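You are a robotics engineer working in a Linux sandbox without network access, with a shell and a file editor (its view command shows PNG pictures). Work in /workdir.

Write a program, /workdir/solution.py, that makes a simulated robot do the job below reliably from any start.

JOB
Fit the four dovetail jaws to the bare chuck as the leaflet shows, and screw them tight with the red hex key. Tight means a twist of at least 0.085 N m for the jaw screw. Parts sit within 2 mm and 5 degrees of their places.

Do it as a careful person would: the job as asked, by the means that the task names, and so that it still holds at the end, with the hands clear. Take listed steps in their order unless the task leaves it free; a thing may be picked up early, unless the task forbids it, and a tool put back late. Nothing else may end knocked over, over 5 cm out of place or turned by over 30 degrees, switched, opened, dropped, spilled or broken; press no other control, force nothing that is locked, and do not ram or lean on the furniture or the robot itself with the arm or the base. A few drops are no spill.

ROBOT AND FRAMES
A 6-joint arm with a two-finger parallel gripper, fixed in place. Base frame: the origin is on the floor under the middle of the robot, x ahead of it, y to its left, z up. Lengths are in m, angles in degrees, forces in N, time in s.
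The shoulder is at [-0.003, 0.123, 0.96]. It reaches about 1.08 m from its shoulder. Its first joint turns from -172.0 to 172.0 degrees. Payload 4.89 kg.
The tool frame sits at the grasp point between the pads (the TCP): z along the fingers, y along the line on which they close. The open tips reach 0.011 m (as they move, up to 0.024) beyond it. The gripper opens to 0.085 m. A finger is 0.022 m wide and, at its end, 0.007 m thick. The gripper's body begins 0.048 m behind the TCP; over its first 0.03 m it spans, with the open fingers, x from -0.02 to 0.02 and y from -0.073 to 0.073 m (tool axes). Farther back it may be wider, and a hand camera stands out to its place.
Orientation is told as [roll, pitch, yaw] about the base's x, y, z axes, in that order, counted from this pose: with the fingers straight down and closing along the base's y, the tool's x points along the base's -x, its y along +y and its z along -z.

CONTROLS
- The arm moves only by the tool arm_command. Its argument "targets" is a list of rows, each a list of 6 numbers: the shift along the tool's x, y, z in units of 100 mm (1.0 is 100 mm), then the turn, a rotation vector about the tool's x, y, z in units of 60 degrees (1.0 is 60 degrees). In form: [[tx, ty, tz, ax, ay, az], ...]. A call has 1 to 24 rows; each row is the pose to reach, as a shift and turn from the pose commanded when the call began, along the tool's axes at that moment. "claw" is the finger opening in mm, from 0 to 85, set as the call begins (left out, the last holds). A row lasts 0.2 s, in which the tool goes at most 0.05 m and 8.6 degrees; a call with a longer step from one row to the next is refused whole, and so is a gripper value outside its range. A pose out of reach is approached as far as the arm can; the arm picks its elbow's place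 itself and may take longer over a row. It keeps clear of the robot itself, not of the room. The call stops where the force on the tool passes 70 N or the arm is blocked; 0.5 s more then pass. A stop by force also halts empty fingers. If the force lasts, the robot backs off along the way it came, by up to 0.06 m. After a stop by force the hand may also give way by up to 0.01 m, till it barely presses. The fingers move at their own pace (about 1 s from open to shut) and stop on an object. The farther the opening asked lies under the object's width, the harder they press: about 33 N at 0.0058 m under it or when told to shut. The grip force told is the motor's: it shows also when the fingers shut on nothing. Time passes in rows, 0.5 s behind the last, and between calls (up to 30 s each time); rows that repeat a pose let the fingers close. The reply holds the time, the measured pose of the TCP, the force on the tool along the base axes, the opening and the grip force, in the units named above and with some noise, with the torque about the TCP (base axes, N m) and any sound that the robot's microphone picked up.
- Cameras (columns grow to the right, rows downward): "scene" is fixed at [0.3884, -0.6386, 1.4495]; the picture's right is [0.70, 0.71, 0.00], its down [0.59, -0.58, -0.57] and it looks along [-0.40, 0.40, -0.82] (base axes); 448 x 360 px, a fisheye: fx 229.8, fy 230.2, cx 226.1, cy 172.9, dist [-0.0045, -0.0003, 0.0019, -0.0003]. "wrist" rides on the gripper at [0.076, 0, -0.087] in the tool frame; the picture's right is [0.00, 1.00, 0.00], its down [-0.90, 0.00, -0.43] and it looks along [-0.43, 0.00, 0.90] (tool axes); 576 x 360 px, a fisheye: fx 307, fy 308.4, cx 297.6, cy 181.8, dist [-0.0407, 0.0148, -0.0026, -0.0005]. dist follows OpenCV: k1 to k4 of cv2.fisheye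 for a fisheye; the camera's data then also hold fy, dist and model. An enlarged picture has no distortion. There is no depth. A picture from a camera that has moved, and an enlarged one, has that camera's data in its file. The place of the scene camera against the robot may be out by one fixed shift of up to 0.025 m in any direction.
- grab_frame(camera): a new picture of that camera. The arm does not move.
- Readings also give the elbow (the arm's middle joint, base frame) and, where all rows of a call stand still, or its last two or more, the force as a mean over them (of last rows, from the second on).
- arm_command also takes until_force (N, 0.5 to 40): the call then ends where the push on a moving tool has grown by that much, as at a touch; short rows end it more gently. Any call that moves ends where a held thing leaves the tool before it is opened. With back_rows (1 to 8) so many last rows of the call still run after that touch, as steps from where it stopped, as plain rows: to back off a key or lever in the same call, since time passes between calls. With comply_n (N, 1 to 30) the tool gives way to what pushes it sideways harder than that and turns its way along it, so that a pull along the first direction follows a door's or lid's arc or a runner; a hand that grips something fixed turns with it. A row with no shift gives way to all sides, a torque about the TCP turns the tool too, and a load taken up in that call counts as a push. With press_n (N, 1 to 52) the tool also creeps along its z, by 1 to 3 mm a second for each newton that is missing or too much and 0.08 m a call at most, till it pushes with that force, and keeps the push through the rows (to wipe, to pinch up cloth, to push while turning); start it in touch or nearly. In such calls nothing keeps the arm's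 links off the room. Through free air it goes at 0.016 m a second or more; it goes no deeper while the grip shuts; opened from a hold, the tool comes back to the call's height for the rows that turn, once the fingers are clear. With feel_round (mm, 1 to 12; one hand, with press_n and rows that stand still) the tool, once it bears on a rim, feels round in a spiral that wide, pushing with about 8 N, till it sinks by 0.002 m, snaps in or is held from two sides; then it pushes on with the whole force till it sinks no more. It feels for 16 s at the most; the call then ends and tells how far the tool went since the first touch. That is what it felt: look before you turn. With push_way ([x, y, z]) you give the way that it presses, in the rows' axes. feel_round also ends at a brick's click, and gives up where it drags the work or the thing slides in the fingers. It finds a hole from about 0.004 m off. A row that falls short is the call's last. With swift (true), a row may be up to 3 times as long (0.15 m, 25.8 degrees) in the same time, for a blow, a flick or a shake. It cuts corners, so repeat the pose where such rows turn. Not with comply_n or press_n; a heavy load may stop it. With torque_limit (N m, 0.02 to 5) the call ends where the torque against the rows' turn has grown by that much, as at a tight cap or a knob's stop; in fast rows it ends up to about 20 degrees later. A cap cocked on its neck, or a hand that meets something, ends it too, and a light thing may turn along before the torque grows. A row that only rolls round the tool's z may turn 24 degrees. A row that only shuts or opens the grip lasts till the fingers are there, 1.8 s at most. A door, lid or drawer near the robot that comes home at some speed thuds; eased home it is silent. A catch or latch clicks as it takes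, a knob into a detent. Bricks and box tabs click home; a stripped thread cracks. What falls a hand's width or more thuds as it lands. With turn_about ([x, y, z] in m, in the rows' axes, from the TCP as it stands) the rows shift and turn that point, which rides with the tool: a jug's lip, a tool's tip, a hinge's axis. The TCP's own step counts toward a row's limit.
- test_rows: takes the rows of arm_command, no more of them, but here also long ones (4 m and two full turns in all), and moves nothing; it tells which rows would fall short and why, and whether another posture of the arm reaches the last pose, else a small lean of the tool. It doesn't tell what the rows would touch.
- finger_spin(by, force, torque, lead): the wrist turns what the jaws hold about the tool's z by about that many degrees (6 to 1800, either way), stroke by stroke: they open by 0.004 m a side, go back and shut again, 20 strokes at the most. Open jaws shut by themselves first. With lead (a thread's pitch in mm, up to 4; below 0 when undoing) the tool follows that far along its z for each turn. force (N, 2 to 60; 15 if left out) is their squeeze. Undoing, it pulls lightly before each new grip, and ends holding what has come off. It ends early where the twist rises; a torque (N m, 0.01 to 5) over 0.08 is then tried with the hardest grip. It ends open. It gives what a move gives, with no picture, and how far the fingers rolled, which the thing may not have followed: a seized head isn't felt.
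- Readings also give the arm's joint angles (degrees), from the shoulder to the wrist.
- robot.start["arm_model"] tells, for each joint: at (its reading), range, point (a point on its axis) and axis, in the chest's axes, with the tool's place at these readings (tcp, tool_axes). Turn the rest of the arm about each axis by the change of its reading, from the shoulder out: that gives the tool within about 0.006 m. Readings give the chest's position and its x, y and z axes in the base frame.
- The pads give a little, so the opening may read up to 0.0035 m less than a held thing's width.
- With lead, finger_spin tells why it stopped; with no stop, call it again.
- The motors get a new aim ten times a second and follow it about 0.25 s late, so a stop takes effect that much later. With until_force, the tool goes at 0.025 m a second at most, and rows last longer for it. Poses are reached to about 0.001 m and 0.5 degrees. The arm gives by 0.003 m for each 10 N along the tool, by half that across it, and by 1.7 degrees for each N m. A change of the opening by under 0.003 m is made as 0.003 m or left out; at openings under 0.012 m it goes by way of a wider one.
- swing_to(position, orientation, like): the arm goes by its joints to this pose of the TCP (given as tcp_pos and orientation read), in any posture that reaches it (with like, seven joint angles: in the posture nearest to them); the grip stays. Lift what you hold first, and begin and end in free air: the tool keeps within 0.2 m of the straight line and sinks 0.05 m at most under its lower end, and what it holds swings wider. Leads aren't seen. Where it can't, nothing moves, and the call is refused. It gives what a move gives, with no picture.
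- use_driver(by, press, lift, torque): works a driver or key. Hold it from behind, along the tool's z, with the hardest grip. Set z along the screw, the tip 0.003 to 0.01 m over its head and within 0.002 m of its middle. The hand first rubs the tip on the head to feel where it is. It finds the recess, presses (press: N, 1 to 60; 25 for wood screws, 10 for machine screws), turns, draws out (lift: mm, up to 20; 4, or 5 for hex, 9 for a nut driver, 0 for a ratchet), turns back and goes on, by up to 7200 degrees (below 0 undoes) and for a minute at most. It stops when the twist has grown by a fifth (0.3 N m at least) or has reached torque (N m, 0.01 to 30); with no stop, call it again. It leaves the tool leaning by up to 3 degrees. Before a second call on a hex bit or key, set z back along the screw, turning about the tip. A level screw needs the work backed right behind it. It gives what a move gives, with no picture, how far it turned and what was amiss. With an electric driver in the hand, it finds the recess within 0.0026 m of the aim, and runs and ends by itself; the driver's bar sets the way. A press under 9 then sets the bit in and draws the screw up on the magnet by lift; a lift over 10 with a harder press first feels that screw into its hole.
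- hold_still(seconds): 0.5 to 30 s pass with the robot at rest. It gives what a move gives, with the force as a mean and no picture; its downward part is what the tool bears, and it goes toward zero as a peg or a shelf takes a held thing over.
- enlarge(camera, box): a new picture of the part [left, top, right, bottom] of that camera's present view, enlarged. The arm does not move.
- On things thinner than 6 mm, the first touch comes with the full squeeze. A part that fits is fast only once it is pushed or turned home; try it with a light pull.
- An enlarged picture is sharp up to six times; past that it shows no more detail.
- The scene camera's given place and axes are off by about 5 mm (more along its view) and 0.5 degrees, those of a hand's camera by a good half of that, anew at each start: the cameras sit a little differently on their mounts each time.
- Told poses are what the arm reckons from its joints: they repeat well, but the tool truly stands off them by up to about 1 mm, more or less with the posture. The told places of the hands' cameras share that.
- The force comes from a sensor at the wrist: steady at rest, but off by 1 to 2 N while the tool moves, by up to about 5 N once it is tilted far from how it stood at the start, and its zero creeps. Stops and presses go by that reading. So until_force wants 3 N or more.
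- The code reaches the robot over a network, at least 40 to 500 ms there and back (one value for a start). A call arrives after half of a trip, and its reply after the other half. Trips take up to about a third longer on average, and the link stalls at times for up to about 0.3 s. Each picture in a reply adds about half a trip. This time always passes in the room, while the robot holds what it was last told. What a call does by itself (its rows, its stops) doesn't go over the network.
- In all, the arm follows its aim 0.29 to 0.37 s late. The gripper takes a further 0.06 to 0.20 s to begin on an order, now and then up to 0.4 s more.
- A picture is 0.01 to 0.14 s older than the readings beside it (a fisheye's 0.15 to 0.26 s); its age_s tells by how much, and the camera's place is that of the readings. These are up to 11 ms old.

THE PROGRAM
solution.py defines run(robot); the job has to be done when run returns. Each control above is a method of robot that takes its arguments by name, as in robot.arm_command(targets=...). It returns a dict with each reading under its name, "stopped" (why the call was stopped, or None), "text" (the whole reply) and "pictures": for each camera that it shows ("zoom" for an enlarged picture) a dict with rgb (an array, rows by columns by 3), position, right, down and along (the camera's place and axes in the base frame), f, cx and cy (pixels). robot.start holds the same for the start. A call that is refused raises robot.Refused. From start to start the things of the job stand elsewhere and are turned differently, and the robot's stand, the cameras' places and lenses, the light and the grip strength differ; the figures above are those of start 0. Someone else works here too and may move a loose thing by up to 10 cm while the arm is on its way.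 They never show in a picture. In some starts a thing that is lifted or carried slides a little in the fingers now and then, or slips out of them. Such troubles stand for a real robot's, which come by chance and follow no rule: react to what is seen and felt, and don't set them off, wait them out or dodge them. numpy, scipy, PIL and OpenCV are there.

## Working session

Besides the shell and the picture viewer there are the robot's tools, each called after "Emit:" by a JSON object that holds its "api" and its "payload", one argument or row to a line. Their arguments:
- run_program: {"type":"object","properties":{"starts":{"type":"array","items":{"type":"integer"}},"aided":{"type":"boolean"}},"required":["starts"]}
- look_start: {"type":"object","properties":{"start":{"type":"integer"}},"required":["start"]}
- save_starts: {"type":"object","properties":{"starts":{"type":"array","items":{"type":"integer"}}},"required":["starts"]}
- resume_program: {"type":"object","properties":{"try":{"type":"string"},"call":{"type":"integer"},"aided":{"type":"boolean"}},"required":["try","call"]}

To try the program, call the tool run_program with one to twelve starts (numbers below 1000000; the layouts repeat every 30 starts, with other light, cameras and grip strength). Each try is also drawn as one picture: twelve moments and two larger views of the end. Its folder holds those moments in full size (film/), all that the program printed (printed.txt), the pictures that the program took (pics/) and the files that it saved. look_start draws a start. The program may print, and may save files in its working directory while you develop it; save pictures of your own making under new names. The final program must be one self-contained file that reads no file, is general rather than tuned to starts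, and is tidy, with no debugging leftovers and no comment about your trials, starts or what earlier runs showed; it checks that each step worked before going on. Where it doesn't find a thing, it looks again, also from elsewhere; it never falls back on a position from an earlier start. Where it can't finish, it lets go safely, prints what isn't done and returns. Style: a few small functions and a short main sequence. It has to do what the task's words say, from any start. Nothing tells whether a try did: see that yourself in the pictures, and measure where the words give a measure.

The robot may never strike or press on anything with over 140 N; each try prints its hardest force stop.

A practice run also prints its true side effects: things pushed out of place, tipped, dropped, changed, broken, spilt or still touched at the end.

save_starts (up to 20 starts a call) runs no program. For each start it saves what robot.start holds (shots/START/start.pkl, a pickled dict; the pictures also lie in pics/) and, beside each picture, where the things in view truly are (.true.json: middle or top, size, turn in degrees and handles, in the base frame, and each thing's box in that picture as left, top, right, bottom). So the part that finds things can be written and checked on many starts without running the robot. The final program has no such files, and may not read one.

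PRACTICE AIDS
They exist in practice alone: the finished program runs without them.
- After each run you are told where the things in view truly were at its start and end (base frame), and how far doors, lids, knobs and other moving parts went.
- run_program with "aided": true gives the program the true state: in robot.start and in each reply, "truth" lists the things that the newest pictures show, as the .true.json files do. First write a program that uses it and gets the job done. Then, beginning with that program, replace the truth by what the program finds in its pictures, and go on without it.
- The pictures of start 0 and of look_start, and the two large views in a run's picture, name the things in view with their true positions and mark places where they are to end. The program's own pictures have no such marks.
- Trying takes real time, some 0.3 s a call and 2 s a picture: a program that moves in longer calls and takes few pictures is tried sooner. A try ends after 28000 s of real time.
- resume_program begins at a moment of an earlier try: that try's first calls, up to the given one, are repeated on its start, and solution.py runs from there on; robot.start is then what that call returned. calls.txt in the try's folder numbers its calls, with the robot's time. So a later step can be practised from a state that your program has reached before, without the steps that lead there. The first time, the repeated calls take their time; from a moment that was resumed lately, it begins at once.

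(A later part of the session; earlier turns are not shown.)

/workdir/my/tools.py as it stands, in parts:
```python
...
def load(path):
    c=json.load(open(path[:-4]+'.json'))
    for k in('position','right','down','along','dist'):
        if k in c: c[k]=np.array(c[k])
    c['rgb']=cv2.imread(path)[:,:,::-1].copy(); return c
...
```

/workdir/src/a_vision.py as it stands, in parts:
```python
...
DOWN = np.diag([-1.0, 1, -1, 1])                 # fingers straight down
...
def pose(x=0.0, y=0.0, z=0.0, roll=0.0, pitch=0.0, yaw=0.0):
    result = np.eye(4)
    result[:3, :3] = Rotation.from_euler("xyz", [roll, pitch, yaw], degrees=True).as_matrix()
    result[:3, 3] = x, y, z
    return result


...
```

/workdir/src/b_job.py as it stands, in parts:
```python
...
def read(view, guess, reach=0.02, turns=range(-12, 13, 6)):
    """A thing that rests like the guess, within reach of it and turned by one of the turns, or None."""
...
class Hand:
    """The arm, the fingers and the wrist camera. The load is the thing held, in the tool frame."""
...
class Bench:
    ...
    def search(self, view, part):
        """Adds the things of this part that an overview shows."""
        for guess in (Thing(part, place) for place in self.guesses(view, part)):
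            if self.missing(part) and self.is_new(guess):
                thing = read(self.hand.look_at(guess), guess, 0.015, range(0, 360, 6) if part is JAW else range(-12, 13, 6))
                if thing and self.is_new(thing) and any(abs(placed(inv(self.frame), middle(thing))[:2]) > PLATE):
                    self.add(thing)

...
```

```bash
cd /workdir; cat src/a_vision.py; cat src/z_debug.py; cat final.sh mk.sh
```

```text
"""Fits the four dovetail jaws to the chuck, sets their screws and tightens them with the red hex key.

Everything is found by fitting the parts' shapes to pictures of the wrist camera. Each step is a check and an action,
repeated until the check passes. Poses are 4 x 4 matrices in the base frame; lengths are in m and angles in degrees.
"""
import contextlib
import itertools
from collections import namedtuple

import cv2
import numpy as np
from numpy.linalg import inv, norm
from scipy.ndimage import gaussian_filter1d
from scipy.optimize import least_squares
from scipy.spatial.distance import cdist
from scipy.spatial.transform import Rotation
from scipy.stats import theilslopes

MM = 0.001
BENCH_Z, RACK_Z, SLIDE_Z, KEY_Z = 0.740, 0.770, 0.818, 0.850   # heights of top faces
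PLATE = (0.056, 0.076)                           # half the size of the chuck's base plate
CAMERA = (0.076, 0, -0.087)                      # in the tool frame
DOWN = np.diag([-1.0, 1, -1, 1])                 # fingers straight down
LOOK = 0.09                                      # a last look is taken from this far back
LEAN = 50                                        # the hand leans this far at most
STRETCH = (0.18, 0.812)                          # from shoulder to wrist, with the elbow folded and straight
TWIST = 0.15                                     # N m, safely above the 0.085 asked for
Posture = namedtuple("Posture", "swing twist stretch joints")
Fit = namedtuple("Fit", "pose share camera_error")
Grasp = namedtuple("Grasp", "pose opening width cost direct")
Part = namedtuple("Part", "name solid mark colour outline likeness sags tumbles grasps pinches")
Thing = namedtuple("Thing", "part pose")


class Mishap(Exception):
    """A step did not go as it should."""


class Defeat(Exception):
    """Trying again is of no use."""


# ---------------------------------------------------------------- geometry

def pose(x=0.0, y=0.0, z=0.0, roll=0.0, pitch=0.0, yaw=0.0):
    result = np.eye(4)
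    result[:3, :3] = Rotation.from_euler("xyz", [roll, pitch, yaw], degrees=True).as_matrix()
    result[:3, 3] = x, y, z
    return result


def placed(frame, points):
    return np.asarray(points) @ frame[:3, :3].T + frame[:3, 3]


def raised(frame, height):
    return pose(z=height) @ frame


def unit(vectors):
    return vectors / norm(vectors, axis=-1, keepdims=True)


def heading(vector):
    return np.degrees(np.arctan2(vector[1], vector[0]))


def tilt(frame):
    return np.degrees(np.arccos(np.clip(frame[2, 2], -1, 1)))


def tipped(frame, angle):
    """The frame, turned about its origin until it has this tilt."""
    axes = pose(*frame[:3, 3], yaw=heading(frame[:, 2]))
    return axes @ pose(pitch=angle - tilt(frame)) @ inv(axes) @ frame


def wrapped(angle, period=360):
    return (angle + period / 2) % period - period / 2


def gap(a, b):
    return norm(a[:2, 3] - b[:2, 3])


def distance(a, b):
    """How far apart two poses are, at the worst of a few points 0.05 m from the origin."""
    points = np.vstack([np.zeros(3), 0.05 * np.eye(3)])
    return norm(placed(a, points) - placed(b, points), axis=1).max()


def square(half, step):
    """A flat grid of points round the origin."""
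    ticks = np.arange(-round(half / step), round(half / step) + 1) * step
    return np.stack(np.meshgrid(ticks, ticks, [0.0], indexing="ij"), -1)[:, :, 0]


# ---------------------------------------------------------------- shapes

class Solid:
    """A shape made of lofts, each a row of convex rings of corners (mm). It keeps its triangles
    and points along its edges, with each edge's direction and the normals of its two faces."""

    def __init__(self, *lofts, spacing=1.5):
        triangles, samples = [], []
        for loft in lofts:
            corners = np.reshape(loft, (-1, 3)) * MM
            rings = np.arange(len(corners)).reshape(len(loft), -1)
            walls = [[a[i - 1], a[i], b[i], b[i - 1]] for a, b in zip(rings, rings[1:]) for i in range(len(a))]
            normals = {}
            for face in [rings[0][::-1], rings[-1], *walls]:
                normal = unit(np.cross(corners[face], np.roll(corners[face], -1, 0)).sum(0))
                normals.update({edge: normal for edge in zip(face, np.roll(face, -1))})
                triangles += [corners[[face[0], *pair]] for pair in zip(face[1:], face[2:])]
            for a, b in (edge for edge in normals if edge[0] < edge[1]):
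                way = corners[b] - corners[a]
                count = max(1, round(norm(way) / MM / spacing))
                samples += [(corners[a] + way * (i + 0.5) / count, unit(way), normals[a, b], normals[b, a]) for i in range(count)]
        self.triangles, self.samples = np.array(triangles), np.array(samples)
        self.corners = np.unique(self.triangles.reshape(-1, 3), axis=0)
        self.middle, self.size = (self.corners.min(0) + self.corners.max(0)) / 2, np.ptp(self.corners, axis=0).max()

    def lowest(self, place):
        return placed(place, self.corners)[:, 2].min()

    def edges(self, eye, creases):
        """The edge points in sight from the eye, their directions, and the way across them and outward."""
        points, ways, left, right = np.moveaxis(self.samples, 1, 0)
        facing = np.sign(np.sum(left * (eye - points), 1))
        shown = (facing * np.sum(right * (eye - points), 1) < 0) | creases & (np.sum(left * right, 1) < 0.7)
        points, ways = points[shown], (ways * facing[:, None])[shown]
        weights = (points - eye) @ inv(self.triangles - eye + 1e-9 * np.eye(3))
        covered = ((weights > 1e-6).all(2) & (weights.sum(2) > 1.002)).any(0)
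        shown = ~covered & (norm(np.cross(ways, unit(eye - points)), axis=1) > 0.3)
        return points[shown], ways[shown], unit(np.cross(ways, eye - points))[shown]

    def shadow(self, place, sight, step, size):
        """Its silhouette on a square grid in the plane z = 0, seen along that line of sight."""
        points = placed(place, self.triangles)
        flat = (points - points[..., 2:] * sight / sight[2])[..., 1::-1] / step + size // 2
        picture = np.zeros((size, size), np.uint8)
        for triangle in np.int32(flat * 16):
            cv2.fillConvexPoly(picture, triangle, 1, shift=4)
        return picture


def ring(radius, z, x=0.0, angles=range(0, 360, 20)):
    return [(x + radius * np.cos(a), radius * np.sin(a), z) for a in np.radians(angles)]


def prism(corners, bottom, top):
    return [[(x, y, z) for x, y, *_ in corners] for z in (bottom, top)]


def handle_loft():
    """A bar of 71 x 16 x 16 mm with rounded edges."""
    corners = np.array(ring(1, 0, 0, [quarter + angle for quarter in range(0, 360, 90) for angle in (1, 30, 60, 89)]))[:, :2]
    return [[(side * (31.3 + 4.2 * np.sin(bend)), y, z - 8) for y, z in 3.6 * np.sign(corners) + 4.2 * np.cos(bend) * corners]
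            for side in (-1, 1) for bend in np.radians((0, 30, 60, 85)[::side])]


# A jaw's origin lies under it, on the axis of the chuck that it is fitted to; x points outward.
# The origins of the chuck, a screw and the key lie in the middle of their tops.
SLIDES = Solid(*(placed(pose(yaw=yaw), loft) for yaw in (0, 90, 180, 270) for loft in (
    prism([(13, -9), (46, -9), (46, 9), (13, 9)], -5, 0), [ring(2.7, 0.05, 39, range(0, 360, 45))])), [ring(11, -5)], spacing=3)
SPAN = np.linspace(-43, 43, 9)
JAW_SHAPE = Solid(prism(ring(47.1, 0, 2.8, SPAN) + ring(17, 0, 2.8, (43, -43)), 3, 11.5),
                  *(prism([(19, 9.5 * side), (47.6, 9.5 * side), (38, 27.6 * side)], 0, 3) for side in (1, -1)),
                  np.swapaxes([ring(radius, z, 2.8, SPAN)
                               for radius, z in ((22.6, 11.5), (27.2, 11.5), (27.6, 27.5), (18.3, 27.5))], 0, 1),
                  *([ring(radius, z, x, range(0, 360, 30))]
                    for radius, z, x in ((3.25, 11.55, 39), (3.7, 2.95, 39), (3.7, 2.95, 25))))
SCREW_SHAPE = Solid([ring(radius, z)
                     for radius, z in ((2.4, -18), (2.95, -17.3), (2.95, -6), (4.85, -6), (4.85, -0.6), (4.3, 0))], spacing=1)
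KEY_SHAPE = Solid(handle_loft(), [ring(5.1, -38), ring(8, -16)], prism(ring(2.8, 0, 0, range(30, 390, 60)), -106, -38))
HANDLE = Solid(handle_loft(), [ring(5.1, -38), ring(8, -16)])
KEY_HOLE = Solid([ring(3.2, 0)])


# ---------------------------------------------------------------- seeing

# Weights on the logarithms of red, green and blue.
DARK, GREY, BLACK, RED = np.array([(-0.33, -0.34, -0.33), (-1, 0, 1), (-1.5, 0, 0.8), (1, -1, 0)])


def fingertip(opening):
    """How far the fingers reach beyond the TCP at this opening, both in mm."""
    return np.interp(opening, (20, 40, 65, 85), (24.3, 22.5, 17.8, 11))


class View:
    """A picture of the wrist camera; error is how the camera truly sits on its mount."""

    def __init__(self, picture, tool, opening, error):
        self.lens, self.tool, self.opening = picture, tool, opening
        self.image = np.log(cv2.GaussianBlur(picture["rgb"].astype(np.float32), (0, 0), 0.8) + 10)
        self.mount(error)

    def mount(self, error):
        self.pose = self.tool @ pose(*CAMERA) @ error
        told = np.transpose([self.lens[key] for key in ("right", "down", "along")])
        self.pose[:3, :3] = self.pose[:3, :3] @ self.tool[:3, :3].T @ told

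    def unhidden(self, points):
        """Which of these points lie in the picture and not behind the hand."""
        u, v = pixels(self.lens, placed(inv(self.pose), points))
        height, width = self.image.shape[:2]
        x, y, z = np.moveaxis(placed(inv(self.tool), points) - CAMERA, -1, 0) / MM
        x, z = np.maximum(-x, 1e-3), np.maximum(z, 1e-3)
        enters, leaves = 63 / x, np.minimum(np.minimum(88 / x, (88.7 + fingertip(self.opening)) / z), 1)
        hidden = (enters < leaves) & (abs(y) * leaves > self.opening / 2 + 0.6) | (z < 0.8 * x) & (abs(y) > 0.1 * x)
        return (u > 0) & (u < width - 1) & (v > 0) & (v < height - 1) & ~hidden

    def colours(self, points):
        """Log colours at a 2-D array of points."""
        u, v = pixels(self.lens, placed(inv(self.pose), points))
        return cv2.remap(self.image, np.float32(u), np.float32(v), cv2.INTER_LINEAR, None, cv2.BORDER_REPLICATE)


def pixels(lens, points):
    x, y, z = np.moveaxis(points, -1, 0)
    scale = 1 / np.maximum(z, 1e-6)
    if lens.get("model") == "fisheye":
        radius = np.hypot(x, y) + 1e-9
        angle = np.arctan2(radius, z)
        scale = angle * np.polyval([*lens["dist"][::-1], 1], angle ** 2) / radius
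    return lens["cx"] + lens["f"] * x * scale, lens["cy"] + lens.get("fy", lens["f"]) * y * scale


def spot(view, frame, half, solid, colour, places, count=1):
    """Slides a solid's silhouettes, in each of these places, over the frame's plane.
    Gives the best matches as (correlation, pose)."""
    step, sight = solid.size / (40 if half < 0.1 else 22), -placed(inv(frame), view.pose[:3, 3])
    grid, size, scores = square(half + solid.size, step), 2 * round(solid.size / step) + 1, []
    image, seen = np.float32(view.colours(placed(frame, grid)) @ colour), np.float32(view.unhidden(placed(frame, grid)))
    for place in places:
        inside = solid.shadow(place, sight, step, size)
        mask = np.float32(cv2.distanceTransform(1 - inside, cv2.DIST_L2, 3) < size / 12)
        mask /= mask.sum()
        share = np.sum(mask * inside)
        mean, power, cover, match = (cv2.filter2D(layer, -1, np.float32(kernel)) for layer, kernel in (
            (image, mask), (image ** 2, mask), (seen, mask), (image, mask * (inside - share) / np.sqrt(share - share ** 2))))
        scores.append(match / np.sqrt(abs(power - mean ** 2) + 0.06 ** 2) * (cover > 0.8))
    best, found = np.max(scores, 0) * (abs(grid).max(2) < half), []
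    for _ in range(count):
        at = np.unravel_index(best.argmax(), best.shape)
        found.append((best[at], frame @ pose(*grid[at]) @ places[np.argmax([score[at] for score in scores])]))
        best[norm(grid - grid[at], axis=-1) < solid.size / 2] = 0
    return found


def turned(place, angles):
    return [pose(yaw=angle) @ place for angle in angles]


def trace(view, thing, solid, colour, reach):
    """Searches across a solid's edges. Gives their points and directions, the camera's rays to the
    edges found, and how many were looked for. With a colour, only the silhouette counts."""
    points, ways, normals = solid.edges(placed(inv(thing), view.pose[:3, 3]), colour is None)
    across = np.arange(-reach, reach, 0.05 * MM)
    lines = placed(thing, points[:, None] + across[:, None] * normals[:, None])
    slope = gaussian_filter1d(view.colours(lines), 2.5, axis=1, order=1) * 8
    strength = norm(slope @ np.transpose([DARK, 1.5 * GREY, RED]), axis=2) if colour is None else -slope @ colour
    at = (strength * np.exp(-0.5 * (across / reach) ** 2)).argmax(1)
    seen = view.unhidden(placed(thing, points))
    good = seen & (strength.max(1) > 0.04)
    return points[good], ways[good], placed(inv(view.pose), lines[np.arange(len(at)), at][good]), seen.sum()


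def refine(views, solid, guess, slack, reaches=None, axes=np.eye(4), colour=None):
    """Fits a solid to the pictures. Slack: how far it may be off along the axes (mm) and about them and,
    with six more, the camera. Gives the pose, the share of its edges that were found and the camera's error."""
    slack = np.pad(slack, (0, 12 - len(slack))) * np.tile([MM, MM, MM, 1, 1, 1], 2)
    pivot = pose(*placed(guess, solid.middle) - axes[:3, 3]) @ axes

    def state(free):
        values = slack.copy()
        values[slack > 0] *= free
        error = pose(*values[6:])
        for view in views if slack[6] else ():
            view.mount(error)
        return pivot @ pose(*values[:6]) @ inv(pivot) @ guess, error

    def misses(free):
        thing, result = state(free)[0], []
        for view, (points, ways, rays, _) in zip(views, found):
            camera = inv(thing) @ view.pose
            result.append(np.sum((points - camera[:3, 3]) * unit(np.cross(rays @ camera[:3, :3].T, ways)), 1) / MM)
        return np.concatenate(result)

    free = np.zeros(np.count_nonzero(slack))
    for reach in reaches or (4, 3, 2, 1.3, 0.8)[2 * (solid.size < 0.03):]:
        thing = state(free)[0]
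        found = [trace(view, thing, solid, colour, reach * MM) for view in views]
        free = least_squares(lambda f: np.append(reach / 2 * np.arctan(misses(f) * 2 / reach), f), free, xtol=1e-3, ftol=1e-3).x
    thing, error = state(free)
    return Fit(thing, np.sum(abs(misses(free)) < 0.35) / max(10, sum(result[3] for result in found)), error)


def blade_evidence(view, key):
    """How well the outline of the key's blade runs round something dark in the picture."""
    points, _, normals = KEY_SHAPE.edges(placed(inv(key), view.pose[:3, 3]), False)
    inside, outside = view.colours(placed(key, [points - 0.3 * MM * normals, points + 0.3 * MM * normals]))
    return np.sum(np.sqrt(np.clip((inside - outside) @ DARK, 0, 1)) - 0.27, where=points[:, 2] < -0.04)


def follow_blade(view, key):
    """Swings a held key about its handle, as it can swing between the pads, until its blade covers the one in the picture."""
    for span in (2.5, 0.6):
        handle = refine([view], HANDLE, key, (1, 0.5, 3), (2, 1.3, 0.8), axes=view.tool).pose @ pose(z=-0.008)
        swings = [handle @ pose(pitch=angle) @ pose(z=0.008) for angle in sorted(np.arange(-span, span, 0.1), key=abs)]
        key = max(swings, key=lambda swing: blade_evidence(view, swing))
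    return key


def tumbles(solid, tilts, spins):
    """Poses with the solid's middle at the origin, tilted every way and spun about its own axis."""
    return [pose(pitch=tilt, yaw=yaw) @ pose(yaw=spin) @ pose(*-solid.middle) for tilt in tilts for spin in spins
            for yaw in np.linspace(0, 360, round(22 * np.sin(np.radians(tilt))) + 1, endpoint=False)]


def sighting(views, point, half, part, places):
    """Matches a part's silhouettes near a point in each view. Gives the mean correlation and where the sights cross."""
    matches = [spot(view, pose(*point), half, part.mark, part.colour, places)[0] for view in views]
    eyes = np.array([view.pose[:3, 3] for view in views])
    sights = unit(np.array([placed(match, part.mark.middle) for _, match in matches]) - eyes)
    across = np.eye(3) - sights[:, :, None] * sights[:, None]
    return np.mean([score for score, _ in matches]), np.linalg.solve(across.sum(0), np.einsum("nij,nj->i", across, eyes))


def study(views, points, part):
    """Fits a part that may lie any way near one of the points to views from several sides.
    Gives the best correlation of its silhouettes, its pose and the share of its edges that were found."""
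    size, some = part.mark.size, part.tumbles[::len(part.tumbles) // 50]
    _, point = max((sighting(views, point, 0.008 + size / 4, part, some) for point in points), key=lambda match: match[0])
    _, point = sighting(views, point, size / 4, part, some)
    ranked = sorted(((*sighting(views, point, size / 6, part, [place]), place) for place in part.tumbles),
                    key=lambda match: -match[0])
    reaches = (6, 4, 3, 2, 1.3, 0.8, 0.8)[2 * (size < 0.03):]
    place, share, _ = max((refine(views, part.solid, pose(*centre) @ place, (5, 5, 5, 15, 15, 15), reaches, colour=part.outline)
                           for _, centre, place in ranked[:12]), key=lambda fit: fit.share)
    dbg("study", part.name, ranked[0][0], point, share, place, tilt(place), part.solid.lowest(place))  #D
    return ranked[0][0], place, share



# ================= development only
_LOG = open("log.txt", "w")
_T = [0.0, 0]
_CAP = [1300]


def _fmt(a):
    if isinstance(a, np.ndarray) and a.shape == (4, 4):
        return "<" + " ".join(f"{v:.1f}" for v in np.r_[a[:3, 3] * 1000, Rotation.from_matrix(a[:3, :3]).as_euler("xyz", degrees=True)]) + ">"
    if isinstance(a, (float, np.floating)):
        return f"{a:.3f}"
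    if isinstance(a, (tuple, list, np.ndarray)):
        return "(" + " ".join(_fmt(v) for v in a) + ")"
    return str(a)


def dbg(*a):
    _LOG.write(f"## {_T[1]} t{_T[0]:.0f} " + " ".join(_fmt(v) for v in a) + "\n"); _LOG.flush()


class _Spy:
    def __init__(s, r):
        s._r = r; s.start = r.start; s.Refused = r.Refused

    def __getattr__(s, name):
        def call(**kw):
            if _T[1] > _CAP[0]: raise RuntimeError("development call cap")
            rep = getattr(s._r, name)(**kw); _T[1] += 1
            k = {a: b for a, b in kw.items() if a != "targets"}
            if "targets" in kw: k["n"] = len(kw["targets"])
            line = f"{_T[1]} {name[:3]} {k}"
            if "tcp_pos" in rep:
                _T[0] = rep["time"]
                line += f" t{rep['time']:.1f} p{rep['tcp_pos']} o{rep['orientation']} F{rep['wrist_force']} T{rep['wrist_torque']} w{rep['grip_width']} g{rep['grasp_force']} j6 {rep['joint angles'][-1]}"
                extra = [l for l in rep["text"].split("\n") if not l.startswith(("time", "tcp_pos", "orientation", "wrist_", "grip_w", "grasp_f", "joint", "elbow", "chest", "truth"))]
                if extra: line += " !! " + " | ".join(extra)
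            elif rep.get("truth"):
                line += " " + "; ".join(f"{t['name'].split()[-1]} {t['centre']} y{t['yaw']} t{t['tilt']} z{t['foot_top_z']}" for t in rep["truth"]
                                        if "centre" in t and t["name"] in ("dovetail jaw", "jaw screw", "red hex key", "screw rack"))
            _LOG.write(line + "\n"); _LOG.flush()
            return rep
        return call


_STATES = {}


def save_state(bench, tag):
    import pickle
    dbg("STATE", tag)
    _STATES[_T[1]] = dict(tag=tag, error=bench.hand.camera_error, frame=bench.frame, rack=bench.rack, pulled=bench.pulled, left=bench.left, leaflet=bench.leaflet, vacated=list(bench.vacated),
                          seats=[(s.jaw, s.screwed, s.tight) for s in bench.seats])
    pickle.dump(_STATES, open("state.pkl", "wb"))


_run = run


def run(robot):
    import traceback
    try:
        _run(_Spy(robot))
    except Exception:
        dbg(traceback.format_exc()); print(traceback.format_exc()[-600:])
#!/bin/bash
cd /workdir; cat src/a_vision.py src/b_job.py | grep -v '#D$' > solution.py; python3 -c "import ast;ast.parse(open('solution.py').read())"
#!/bin/bash
cd /workdir; cat src/a_vision.py src/b_job.py src/z_debug.py $1 > solution.py; python3 -c "import ast;ast.parse(open('solution.py').read())"
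```

```bash
cd /workdir; ls runs/035_start86; cat runs/035_start86/calls.txt | cut -c1-300 | head; cat runs/035_start86/printed.txt | head -30
```

```text
calls.txt
film
film.png
log.txt
pics
printed.txt
solution.py
1 0.1 s grab_frame
2 1.3 s arm_command
3 2.3 s arm_command
4 3.4 s arm_command
5 4.4 s arm_command
6 5.5 s arm_command
7 6.5 s arm_command
8 7.6 s arm_command
9 8.7 s arm_command
10 9.7 s arm_command
Traceback (most recent call last):
  File "solution.py", line 1243, in run
    _run(_Spy(robot))
    ~~~~^^^^^^^^^^^^^
  File "solution.py", line 1273, in _run
    bench = find_bench(Hand(robot))
  File "solution.py", line 1156, in find_bench
    raise Defeat("the chuck is not to be found")
<run_path>.Defeat: the chuck is not to be found
```

```bash
cd /workdir; ls shots | tr '\n' ' '; echo; python3 - <<'E'
import pickle,glob,numpy as np,json
rows=[]
for f in glob.glob('shots/*/start.pkl'):
    s=pickle.load(open(f,'rb')); n=int(f.split('/')[1])
    rows.append((n,s['tcp_pos'],s['orientation'],s['joint angles']))
for r in sorted(rows): print(r[0],r[1],round(float(np.hypot(*r[1][:2])),3),r[2],r[3])
E
```

```text
0 1 10 11 12 13 14 15 16 17 18 19 2 3 4 5 6 7 8 9 
0 [0.4277, 0.3369, 1.0536] 0.544 [0.0, 0.0, -0.1] [26.9, -0.2, 0.0, 103.4, 103.2, 90.0, 27.0]
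1 [0.4017, 0.2317, 1.0148] 0.464 [-0.1, 0.1, 0.0] [15.2, -11.1, 0.0, 118.9, 107.7, 90.1, 15.3]
2 [0.299, 0.2473, 1.035] 0.388 [0.0, 0.0, 0.0] [23.1, -23.3, 0.0, 124.1, 100.8, 90.0, 23.1]
3 [0.5629, -0.2433, 1.0913] 0.613 [0.1, 0.0, 0.1] [-39.7, 7.2, 0.0, 89.8, 97.0, 89.9, -39.8]
4 [0.6196, 0.1223, 1.0291] 0.632 [-0.3, 0.1, -0.1] [-1.1, 10.9, 0.0, 94.8, 105.6, 90.3, -1.0]
5 [0.5549, 0.2376, 1.0504] 0.604 [-0.1, 0.1, 0.0] [11.6, 6.9, 0.0, 96.2, 103.0, 90.0, 11.6]
6 [0.4201, 0.4135, 1.0339] 0.589 [0.0, 0.0, 0.0] [34.8, 7.3, 0.0, 98.3, 105.6, 90.0, 34.8]
7 [0.3016, 0.3207, 1.0598] 0.44 [0.0, 0.0, 0.0] [33.5, -14.6, 0.0, 114.8, 100.2, 90.0, 33.5]
8 [0.5438, 0.1264, 1.1066] 0.558 [0.0, 0.0, 0.0] [-0.9, -1.1, 0.0, 96.4, 95.3, 90.0, -0.9]
9 [0.6038, 0.0614, 1.1204] 0.607 [0.0, 0.0, 0.0] [-7.7, 5.3, 0.0, 87.7, 93.0, 90.0, -7.7]
10 [0.6074, -0.1932, 1.0323] 0.637 [0.0, -0.1, 0.0] [-32.8, 11.6, 0.0, 93.4, 105.1, 90.0, -32.8]
11 [0.5569, 0.1096, 1.0776] 0.568 [0.0, -0.1, 0.0] [-2.9, 0.6, 0.0, 99.1, 99.7, 90.0, -2.8]
12 [0.5073, -0.2239, 1.0891] 0.555 [-0.1, 0.0, 0.0] [-42.1, -0.9, 0.0, 98.8, 98.0, 90.0, -42.1]
13 [0.2781, 0.3692, 1.0594] 0.462 [-0.1, 0.1, 0.0] [41.3, -10.4, 0.0, 111.6, 101.1, 90.0, 41.2]
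14 [0.3984, -0.1735, 1.0489] 0.435 [-0.1, 0.1, 0.0] [-47.7, -17.7, 0.0, 118.6, 100.9, 90.1, -47.7]
15 [0.4313, -0.0399, 1.0379] 0.433 [-0.2, -0.1, 0.0] [-27.1, -18.5, 0.0, 120.8, 102.4, 90.1, -27.1]
16 [0.6351, -0.0009, 1.0679] 0.635 [0.0, 0.0, 0.0] [-13.5, 9.9, 0.0, 90.1, 100.1, 90.0, -13.6]
17 [0.5438, 0.1365, 1.0295] 0.561 [0.0, 0.0, 0.0] [0.3, 1.2, 0.0, 105.6, 106.8, 90.0, 0.3]
18 [0.3955, 0.2849, 1.04] 0.487 [0.1, 0.1, 0.0] [22.6, -8.1, 0.0, 112.7, 104.6, 89.9, 22.6]
19 [0.5604, -0.0118, 1.0653] 0.561 [0.0, 0.1, -0.1] [-16.9, -0.2, 0.0, 101.6, 101.3, 90.0, -16.8]
```

View /workdir/runs/035_start86/film.png

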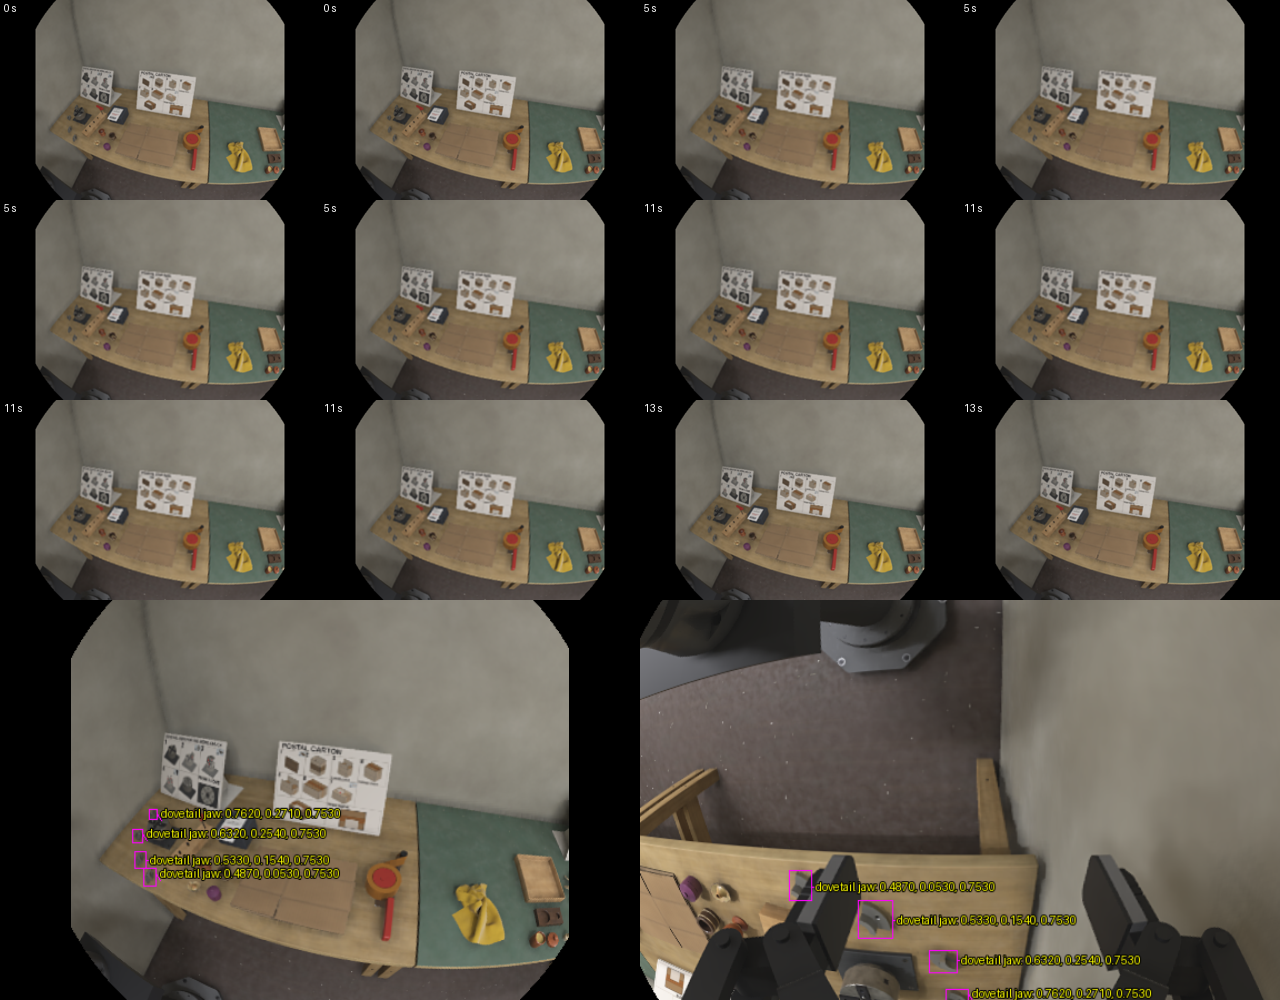

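```bash
cd /workdir; cat > my/probe86.py <<'E'

def run(robot):
    hand = Hand(robot)
    print(robot.start["tcp_pos"], robot.start["joint angles"], robot.start["elbow"], robot.start["chest position"])
    def test(goal):
        step = inv(hand.pose) @ goal
        row = [*step[:3, 3] * 10, *Rotation.from_matrix(step[:3, :3]).as_rotvec(degrees=True) / 60]
        return robot.test_rows(targets=[row])["text"]
    x, y, z = hand.pose[:3, 3]
    for dx, dy in ((0, 0), (0.03, 0), (0.06, 0), (0.12, 0), (0.03, 0.03), (0, -0.05), (0.2, 0)):
        for h in (z, 1.1, 1.2):
            print(dx, dy, h, test(pose(x + dx, y + dy, h) @ DOWN)[:260].replace("\n", " | "))
E
cat src/a_vision.py src/b_job.py | grep -v '#D$' > solution.py; cat my/probe86.py >> solution.py
```

```text
(no output)
```

Emit:
{"api": "run_program", "payload": {
  "starts": [86],
  "aided": true
}}

```text
start 86: the program ran to its end; ended at 5 s after 22 calls; force stops 0; side effects: none; picture: runs/036_start86/film.png
truly, at the start (base frame, m): dovetail jaw middle [0.487, 0.053, 0.753], turned 118.0 degrees; dovetail jaw middle [0.533, 0.154, 0.753], turned 122.0 degrees; dovetail jaw middle [0.632, 0.254, 0.753], turned -51.0 degrees; dovetail jaw middle [0.762, 0.271, 0.753], turned 117.0 degrees
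truly, at the end (base frame, m): dovetail jaw middle [0.487, 0.053, 0.753], turned 118.0 degrees; dovetail jaw middle [0.533, 0.154, 0.753], turned 122.0 degrees; dovetail jaw middle [0.632, 0.254, 0.753], turned -51.0 degrees; dovetail jaw middle [0.762, 0.271, 0.753], turned 117.0 degrees
[0.2478, 0.2981, 0.9917] [35.4, -20.0, 0.0, 128.7, 108.7, 90.0, 35.4] [-0.0631, -0.0788, 1.3591] [0.0, 0.0, 0.9602]
0 0 0.9917 every row is in reach
0 0 1.1 would fall short: row 1 (row 1: the arm would meet the robot's body; short by 0.081 m and 0.0 degrees; no clear posture reaches the last pose from here; it does with the tool turned by [-15.0, 0.0, 0.0] degrees about the base axes)
0 0 1.2 would fall short: row 1 (row 1: the arm would meet the robot's body; short by 0.182 m and 0.0 degrees; no clear posture reaches the last pose from here; it does with the tool turned by [-15.0, 0.0, 0.0] degrees about the base axes)
0.03 0 0.9917 every row is in reach
0.03 0 1.1 every row is in reach
0.03 0 1.2 every row is in reach
0.06 0 0.9917 every row is in reach
0.06 0 1.1 every row is in reach
0.06 0 1.2 every row is in reach
0.12 0 0.9917 every row is in reach
0.12 0 1.1 every row is in reach
0.12 0 1.2 every row is in reach
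0.03 0.03 0.9917 every row is in reach
0.03 0.03 1.1 every row is in reach
0.03 0.03 1.2 every row is in reach
0 -0.05 0.9917 every row is in reach
0 -0.05 1.1 would fall short: row 1 (row 1: the arm would meet the robot's body; short by 0.096 m and 0.0 degrees; another posture of the arm reaches the last pose)
0 -0.05 1.2 would fall short: row 1 (row 1: the arm would meet the robot's body; short by 0.191 m and 0.0 degrees; another posture of the arm reaches the last pose)
0.2 0 0.9917 every row is in reach
0.2 0 1.1 every row is in reach
0.2 0 1.2 every row is in reach
```

Emit:
{"api": "save_starts", "payload": {
  "starts": [20,21,22,23,24,25,26,27,28,29,50,51,52,53,54,55,56,57,58,86]
}}

```text
shots/20: start.pkl, pics/000_scene.true.json, pics/000_wrist.true.json
shots/21: start.pkl, pics/000_scene.true.json, pics/000_wrist.true.json
shots/22: start.pkl, pics/000_scene.true.json, pics/000_wrist.true.json
shots/23: start.pkl, pics/000_scene.true.json, pics/000_wrist.true.json
shots/24: start.pkl, pics/000_scene.true.json, pics/000_wrist.true.json
shots/25: start.pkl, pics/000_scene.true.json, pics/000_wrist.true.json
shots/26: start.pkl, pics/000_scene.true.json, pics/000_wrist.true.json
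shots/27: start.pkl, pics/000_scene.true.json, pics/000_wrist.true.json
shots/28: start.pkl, pics/000_scene.true.json, pics/000_wrist.true.json
shots/29: start.pkl, pics/000_scene.true.json, pics/000_wrist.true.json
shots/50: start.pkl, pics/000_scene.true.json, pics/000_wrist.true.json
shots/51: start.pkl, pics/000_scene.true.json, pics/000_wrist.true.json
shots/52: start.pkl, pics/000_scene.true.json, pics/000_wrist.true.json
shots/53: start.pkl, pics/000_scene.true.json, pics/000_wrist.true.json
shots/54: start.pkl, pics/000_scene.true.json, pics/000_wrist.true.json
shots/55: start.pkl, pics/000_scene.true.json, pics/000_wrist.true.json
shots/56: start.pkl, pics/000_scene.true.json, pics/000_wrist.true.json
shots/57: start.pkl, pics/000_scene.true.json, pics/000_wrist.true.json
shots/58: start.pkl, pics/000_scene.true.json, pics/000_wrist.true.json
shots/86: start.pkl, pics/000_scene.true.json, pics/000_wrist.true.json
```

```bash
cd /workdir; ls shots/2 shots/2/pics; python3 -c "
import json,glob
for f in glob.glob('shots/2/pics/*.true.json'): print(f, open(f).read()[:1500])"
```

```text
shots/2:
pics
start.pkl

shots/2/pics:
000_scene.json
000_scene.png
000_scene.true.json
000_wrist.json
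000_wrist.png
000_wrist.true.json
shots/2/pics/000_wrist.true.json {"time_s": 0.0, "things": [{"name": "dovetail jaw", "centre": [0.666, 0.163, 0.753], "size": [0.035, 0.064, 0.027], "yaw": -158.0, "tilt": 0, "foot_top_z": [0.74, 0.767], "box": [236, 300, 269, 324]}, {"name": "dovetail jaw", "centre": [0.652, 0.065, 0.753], "size": [0.035, 0.064, 0.027], "yaw": 178.0, "tilt": 0, "foot_top_z": [0.74, 0.767], "box": [190, 293, 219, 315]}, {"name": "dovetail jaw", "centre": [0.902, 0.047, 0.753], "size": [0.035, 0.064, 0.027], "yaw": 119.0, "tilt": 0, "foot_top_z": [0.74, 0.767]}, {"name": "dovetail jaw", "centre": [0.768, 0.211, 0.753], "size": [0.035, 0.064, 0.027], "yaw": -140.0, "tilt": 0, "foot_top_z": [0.74, 0.767], "box": [268, 331, 292, 352]}, {"name": "jaw screw", "centre": [0.605, -0.095, 0.774], "size": [0.01, 0.01, 0.018], "yaw": 175.0, "tilt": 0, "foot_top_z": [0.765, 0.783]}, {"name": "jaw screw", "centre": [0.651, -0.099, 0.774], "size": [0.01, 0.01, 0.018], "yaw": 175.0, "tilt": 0, "foot_top_z": [0.765, 0.783]}, {"name": "jaw screw", "centre": [0.697, -0.103, 0.774], "size": [0.01, 0.01, 0.018], "yaw": 175.0, "tilt": 0, "foot_top_z": [0.765, 0.783]}, {"name": "jaw screw", "centre": [0.743, -0.107, 0.774], "size": [0.01, 0.01, 0.018], "yaw": 175.0, "tilt": 0, "foot_top_z": [0.765, 0.783]}]}
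shots/2/pics/000_scene.true.json {"time_s": 0.0, "things": [{"name": "dovetail jaw", "centre": [0.666, 0.163, 0.753], "size": [0.035, 0.064, 0.027], "yaw": -158.0, "tilt": 0, "foot_top_z": [0.74, 0.767], "box": [355, 327, 375, 348]}, {"name": "dovetail jaw", "centre": [0.652, 0.065, 0.753], "size": [0.035, 0.064, 0.027], "yaw": 178.0, "tilt": 0, "foot_top_z": [0.74, 0.767], "box": [355, 345, 377, 368]}, {"name": "dovetail jaw", "centre": [0.902, 0.047, 0.753], "size": [0.035, 0.064, 0.027], "yaw": 119.0, "tilt": 0, "foot_top_z": [0.74, 0.767], "box": [422, 338, 445, 362]}, {"name": "dovetail jaw", "centre": [0.768, 0.211, 0.753], "size": [0.035, 0.064, 0.027], "yaw": -140.0, "tilt": 0, "foot_top_z": [0.74, 0.767], "box": [376, 316, 400, 338]}, {"name": "jaw screw", "centre": [0.605, -0.095, 0.774], "size": [0.01, 0.01, 0.018], "yaw": 175.0, "tilt": 0, "foot_top_z": [0.765, 0.783], "box": [358, 387, 365, 393]}, {"name": "jaw screw", "centre": [0.651, -0.099, 0.774], "size": [0.01, 0.01, 0.018], "yaw": 175.0, "tilt": 0, "foot_top_z": [0.765, 0.783], "box": [374, 385, 383, 393]}, {"name": "jaw screw", "centre": [0.697, -0.103, 0.774], "size": [0.01, 0.01, 0.018], "yaw": 175.0, "tilt": 0, "foot_top_z": [0.765, 0.783], "box": [390, 384, 399, 392]}, {"name": "jaw screw", "centre": [0.743, -0.107, 0.774], "size": [0.01, 0.01, 0.018], "yaw": 175.0, "tilt": 0, "foot_top_z": [0.765, 0.783], "box": [406, 382, 415, 389]}]}
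```

```bash
cd /workdir; python3 - <<'E'
import pickle,glob,numpy as np,json,re
# bench frame and wall per layout from earlier debug logs
lay={}
for f in sorted(glob.glob('runs/*/log.txt')):
    n=int(f.split('start')[1].split('/')[0]); t=open(f).read()
    m=re.search(r'calibrate [\d.]+ <([-\d. ]+)>',t); l=re.search(r'limits ([\d.]+)',t)
    if m and l: lay[n]=(np.array(m.group(1).split(),float),float(l.group(1)))
rows=[]
for f in glob.glob('shots/*/start.pkl'):
    s=pickle.load(open(f,'rb')); n=int(f.split('/')[1]); rows.append((n,s))
for n,s in sorted(rows,key=lambda r:(r[0]%30,r[0])):
    p=np.array(s['tcp_pos']); out=f"{n:3d} {p} r{np.hypot(*p[:2]):.3f} j2 {s['joint angles'][1]}"
    ks=[k for k in lay if k==n] or [k for k in lay if k%30==n%30]
    if ks:
        c,left=lay[ks[0]]; a=np.radians(c[5]); ey=np.array([-np.sin(a),np.cos(a)])
        wall=lambda q:left+0.02-(q-c[:2]/1000)@ey
        q=np.array([max(p[0],0.4),p[1]])
        out+=f" | from {ks[0]} chuck {c[:2]} yaw {c[5]} wall {wall(p[:2]):.3f} -> {wall(q):.3f}"
    print(out)
E
```

```text
  0 [0.4277 0.3369 1.0536] r0.544 j2 -0.2 | from 0 chuck [781.2 174.7] yaw -0.1 wall 0.122 -> 0.122
  1 [0.4017 0.2317 1.0148] r0.464 j2 -11.1 | from 1 chuck [680.   74.5] yaw -0.1 wall 0.127 -> 0.127
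  2 [0.299  0.2473 1.035 ] r0.388 j2 -23.3 | from 2 chuck [780.9  74.2] yaw -0.2 wall 0.113 -> 0.112
  3 [ 0.5629 -0.2433  1.0913] r0.613 j2 7.2 | from 3 chuck [830.2  75.9] yaw 0.2 wall 0.602 -> 0.602
  4 [0.6196 0.1223 1.0291] r0.632 j2 10.9 | from 4 chuck [779.5  74.2] yaw -0.2 wall 0.236 -> 0.236
  5 [0.5549 0.2376 1.0504] r0.604 j2 6.9 | from 5 chuck [781.  224.7] yaw -0.0 wall 0.271 -> 0.271
  6 [0.4201 0.4135 1.0339] r0.589 j2 7.3 | from 6 chuck [780.1 224.9] yaw -0.3 wall 0.097 -> 0.097
  7 [0.3016 0.3207 1.0598] r0.440 j2 -14.6 | from 7 chuck [499.3 674.7] yaw 44.9 wall 0.395 -> 0.465
  8 [0.5438 0.1264 1.1066] r0.558 j2 -1.1 | from 8 chuck [780.2 124.9] yaw -0.2 wall 0.283 -> 0.283
  9 [0.6038 0.0614 1.1204] r0.607 j2 5.3 | from 9 chuck [730.1 174.3] yaw -0.2 wall 0.397 -> 0.397
 10 [ 0.6074 -0.1932  1.0323] r0.637 j2 11.6 | from 10 chuck [780.3  25.8] yaw -0.0 wall 0.503 -> 0.503
 11 [0.5569 0.1096 1.0776] r0.568 j2 0.6 | from 11 chuck [780.4  74.9] yaw -0.1 wall 0.250 -> 0.250
 12 [ 0.5073 -0.2239  1.0891] r0.555 j2 -0.9 | from 12 chuck [680.3 124.5] yaw -0.2 wall 0.633 -> 0.633
 13 [0.2781 0.3692 1.0594] r0.462 j2 -10.4 | from 13 chuck [730.3 174.9] yaw -0.1 wall 0.090 -> 0.090
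 14 [ 0.3984 -0.1735  1.0489] r0.435 j2 -17.7 | from 14 chuck [629.9 124.7] yaw -0.3 wall 0.583 -> 0.583
 15 [ 0.4313 -0.0399  1.0379] r0.433 j2 -18.5 | from 15 chuck [630.9  73.5] yaw -0.4 wall 0.399 -> 0.399
 16 [ 6.3510e-01 -9.0000e-04  1.0679e+00] r0.635 j2 9.9 | from 16 chuck [498.7 533.8] yaw 44.9 wall 0.759 -> 0.759
 17 [0.5438 0.1365 1.0295] r0.561 j2 1.2 | from 17 chuck [780.  125.2] yaw -0.1 wall 0.273 -> 0.273
 18 [0.3955 0.2849 1.04  ] r0.487 j2 -8.1 | from 18 chuck [680.  225.6] yaw -0.1 wall 0.225 -> 0.225
 19 [ 0.5604 -0.0118  1.0653] r0.561 j2 -0.2 | from 19 chuck [679.9  74.6] yaw -0.2 wall 0.371 -> 0.371
 20 [ 0.4361 -0.1656  1.0412] r0.466 j2 -12.6 | from 50 chuck [679.8 224.9] yaw -0.2 wall 0.675 -> 0.675
 50 [0.4729 0.3807 1.0371] r0.607 j2 9.0 | from 50 chuck [679.8 224.9] yaw -0.2 wall 0.129 -> 0.129
 21 [ 0.55   -0.1886  1.0526] r0.581 j2 3.6 | from 51 chuck [630.2  75.1] yaw -0.1 wall 0.548 -> 0.548
 51 [ 0.5472 -0.0075  1.0136] r0.547 j2 -0.2 | from 51 chuck [630.2  75.1] yaw -0.1 wall 0.367 -> 0.367
 22 [0.274  0.2741 1.0389] r0.388 j2 -22.7 | from 52 chuck [829.9 125.1] yaw -0.2 wall 0.137 -> 0.137
 52 [0.5537 0.0883 1.0166] r0.561 j2 1.6 | from 52 chuck [829.9 125.1] yaw -0.2 wall 0.322 -> 0.322
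 23 [ 0.4902 -0.1659  1.027 ] r0.518 j2 -4.5 | from 53 chuck [679.6  74.9] yaw -0.3 wall 0.526 -> 0.526
 53 [ 0.4385 -0.0888  1.0765] r0.447 j2 -17.0 | from 53 chuck [679.6  74.9] yaw -0.3 wall 0.449 -> 0.449
 24 [0.403  0.2501 1.0212] r0.474 j2 -9.7 | from 24 chuck [629.8  75.6] yaw -0.1 wall 0.110 -> 0.110
 54 [ 0.4345 -0.0548  1.0126] r0.438 j2 -16.7 | from 54 chuck [630.3  74.9] yaw 0.0 wall 0.410 -> 0.410
 25 [0.2977 0.2495 1.0719] r0.388 j2 -24.1 | from 55 chuck [780.5  75.1] yaw 0.0 wall 0.110 -> 0.110
 55 [ 0.4908 -0.1681  1.0153] r0.519 j2 -3.9 | from 55 chuck [780.5  75.1] yaw 0.0 wall 0.527 -> 0.527
 26 [0.4247 0.2521 1.0362] r0.494 j2 -7.5 | from 56 chuck [680.1 126.3] yaw 0.1 wall 0.158 -> 0.158
 56 [0.2733 0.2755 1.0733] r0.388 j2 -23.5 | from 56 chuck [680.1 126.3] yaw 0.1 wall 0.134 -> 0.134
 86 [0.2478 0.2981 0.9917] r0.388 j2 -20.0 | from 56 chuck [680.1 126.3] yaw 0.1 wall 0.111 -> 0.112
 27 [ 0.5429 -0.2641  1.0924] r0.604 j2 6.1 | from 57 chuck [829.9  74.9] yaw -0.2 wall 0.624 -> 0.624
 57 [0.6201 0.1691 1.0899] r0.643 j2 10.9 | from 57 chuck [829.9  74.9] yaw -0.2 wall 0.191 -> 0.191
 28 [0.5505 0.1051 1.1125] r0.560 j2 -1.0 | from 58 chuck [730.  174.7] yaw -0.1 wall 0.354 -> 0.354
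 58 [0.534  0.1696 1.0294] r0.560 j2 1.3 | from 58 chuck [730.  174.7] yaw -0.1 wall 0.289 -> 0.289
 29 [0.2896 0.2584 1.0452] r0.388 j2 -23.3 | from 59 chuck [679.9  74.9] yaw -0.1 wall 0.097 -> 0.097
```

```bash
cd /workdir; python3 - <<'E'
import pickle,glob,numpy as np
for n in (0,2,22,25,29,56,86,26,24,54,7,13):
    s=pickle.load(open(f'shots/{n}/start.pkl','rb')); p=s['pictures']['scene']
    print(n, s['tcp_pos'], s['elbow'], np.round(p['position'],2), s['chest position'])
print(s.keys()); print(s['arm_model'])
E
grep -l "robot's body" runs/*/log.txt; grep -h "robot's body" runs/0[0-3]*/log.txt | grep -v "0.2479" | cut -c1-150 | awk 'NR%6==1' | head -20
```

```text
0 [0.4277, 0.3369, 1.0536] [0.0561, 0.006, 1.3851] [ 0.39 -0.64  1.45] [0.0, -0.0001, 0.9601]
2 [0.299, 0.2473, 1.035] [-0.098, -0.06, 1.3498] [ 0.39 -0.47  1.31] [-0.0, 0.0, 0.9601]
22 [0.274, 0.2741, 1.0389] [-0.0861, -0.0751, 1.352] [ 0.21 -0.63  1.3 ] [-0.0001, 0.0, 0.96]
25 [0.2977, 0.2495, 1.0719] [-0.102, -0.063, 1.3481] [ 0.39 -0.47  1.31] [-0.0001, -0.0, 0.9599]
29 [0.2896, 0.2584, 1.0452] [-0.0949, -0.067, 1.35] [ 0.39 -0.47  1.32] [0.0001, 0.0001, 0.9599]
56 [0.2733, 0.2755, 1.0733] [-0.0909, -0.0771, 1.3499] [ 0.05 -0.62  1.47] [0.0002, 0.0002, 0.9602]
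86 [0.2478, 0.2981, 0.9917] [-0.0631, -0.0788, 1.3591] [ 0.24 -0.64  1.46] [0.0, 0.0, 0.9602]
26 [0.4247, 0.2521, 1.0362] [0.0049, -0.0099, 1.381] [ 0.21 -0.48  1.45] [-0.0001, 0.0002, 0.9601]
24 [0.403, 0.2501, 1.0212] [-0.011, -0.015, 1.3792] [ 0.42 -0.48  1.31] [-0.0001, 0.0, 0.9599]
54 [0.4345, -0.0548, 1.0126] [-0.043, 0.0647, 1.367] [ 0.21 -0.48  1.29] [0.0001, -0.0002, 0.96]
7 [0.3016, 0.3207, 1.0598] [-0.033, -0.0529, 1.3709] [ 0.38 -0.63  1.31] [-0.0001, 0.0001, 0.96]
13 [0.2781, 0.3692, 1.0594] [-0.002, -0.0449, 1.3781] [ 0.08 -0.65  1.47] [0.0001, -0.0, 0.96]
dict_keys(['stopped', 'text', 'time', 'tcp_pos', 'orientation', 'wrist_force', 'wrist_torque', 'grip_width', 'grasp_force', 'joint angles', 'elbow', 'chest position', 'chest axes', 'pictures', 'arm_model'])
{'at': [41.26, -10.38, 0.0, 111.63, 101.1, 90.02, 41.22], 'range': [[-170.0, 170.0], [-95.0, 112.0], [0.0, 0.0], [2.0, 164.0], [-66.0, 273.0], [-170.0, 170.0], [-175.0, 175.0]], 'point': [[0.06, 0.0, 0.0], [-0.031, 0.1037, 0.0], [-0.031, 0.1037, 0.0], [-0.0022, -0.0453, 0.418], [0.2868, 0.2083, 0.3416], [0.2031, 0.3038, 0.3416], [0.2781, 0.3695, 0.2414]], 'axis': [[0.0, 0.0, 1.0], [-0.6595, 0.7517, 0.0], [0.0, 0.0, 0.0], [-0.6595, 0.7517, 0.0], [0.6595, -0.7517, 0.0], [-0.7517, -0.6595, 0.0025], [-0.0017, -0.0019, -1.0]], 'slides': [False, False, False, False, False, False, False], 'tcp': [0.2778, 0.3693, 0.0993], 'tool_axes': [[-1.0, -0.0007, 0.0017], [-0.0007, 1.0, -0.0019], [-0.0017, -0.0019, -1.0]]}
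runs/026_start68/log.txt
runs/030_start24/log.txt
runs/035_start86/log.txt
4 arm {'claw': 85, 'n': 4} t4.9 p[0.2771, 0.2845, 1.2023] o[0.2, -6.3, -0.1] F[0.0, 0.0, 0.6] T[-0.01, 0.01, -0.01] w0.0852 g0.1 j6 32.9 !! out of rea
14 arm {'claw': 85, 'n': 3} t14.5 p[0.3022, 0.2847, 1.2048] o[-0.1, -12.4, 0.0] F[-0.3, 0.4, 0.5] T[-0.06, -0.03, -0.02] w0.0852 g0.1 j6 32.7 !! out o
119 arm {'n': 3} t620.3 p[0.4283, -0.0989, 0.9052] o[0.8, -42.3, -46.7] F[1.8, -2.2, -1.6] T[0.18, 0.11, -0.01] w0.0087 g20.5 j6 14.2 !! out of reach,
127 arm {'n': 3} t629.6 p[0.4289, -0.0991, 0.905] o[0.5, -42.5, -46.3] F[1.5, -2.0, -1.7] T[0.14, 0.06, 0.01] w0.0087 g20.8 j6 14.0 !! out of reach, a
135 arm {'n': 4} t642.7 p[0.4098, -0.0042, 0.8967] o[0.5, 27.6, 179.9] F[0.7, -2.2, -1.2] T[0.29, 0.07, 0.1] w0.0087 g21.1 j6 148.5 !! out of reach, a
```

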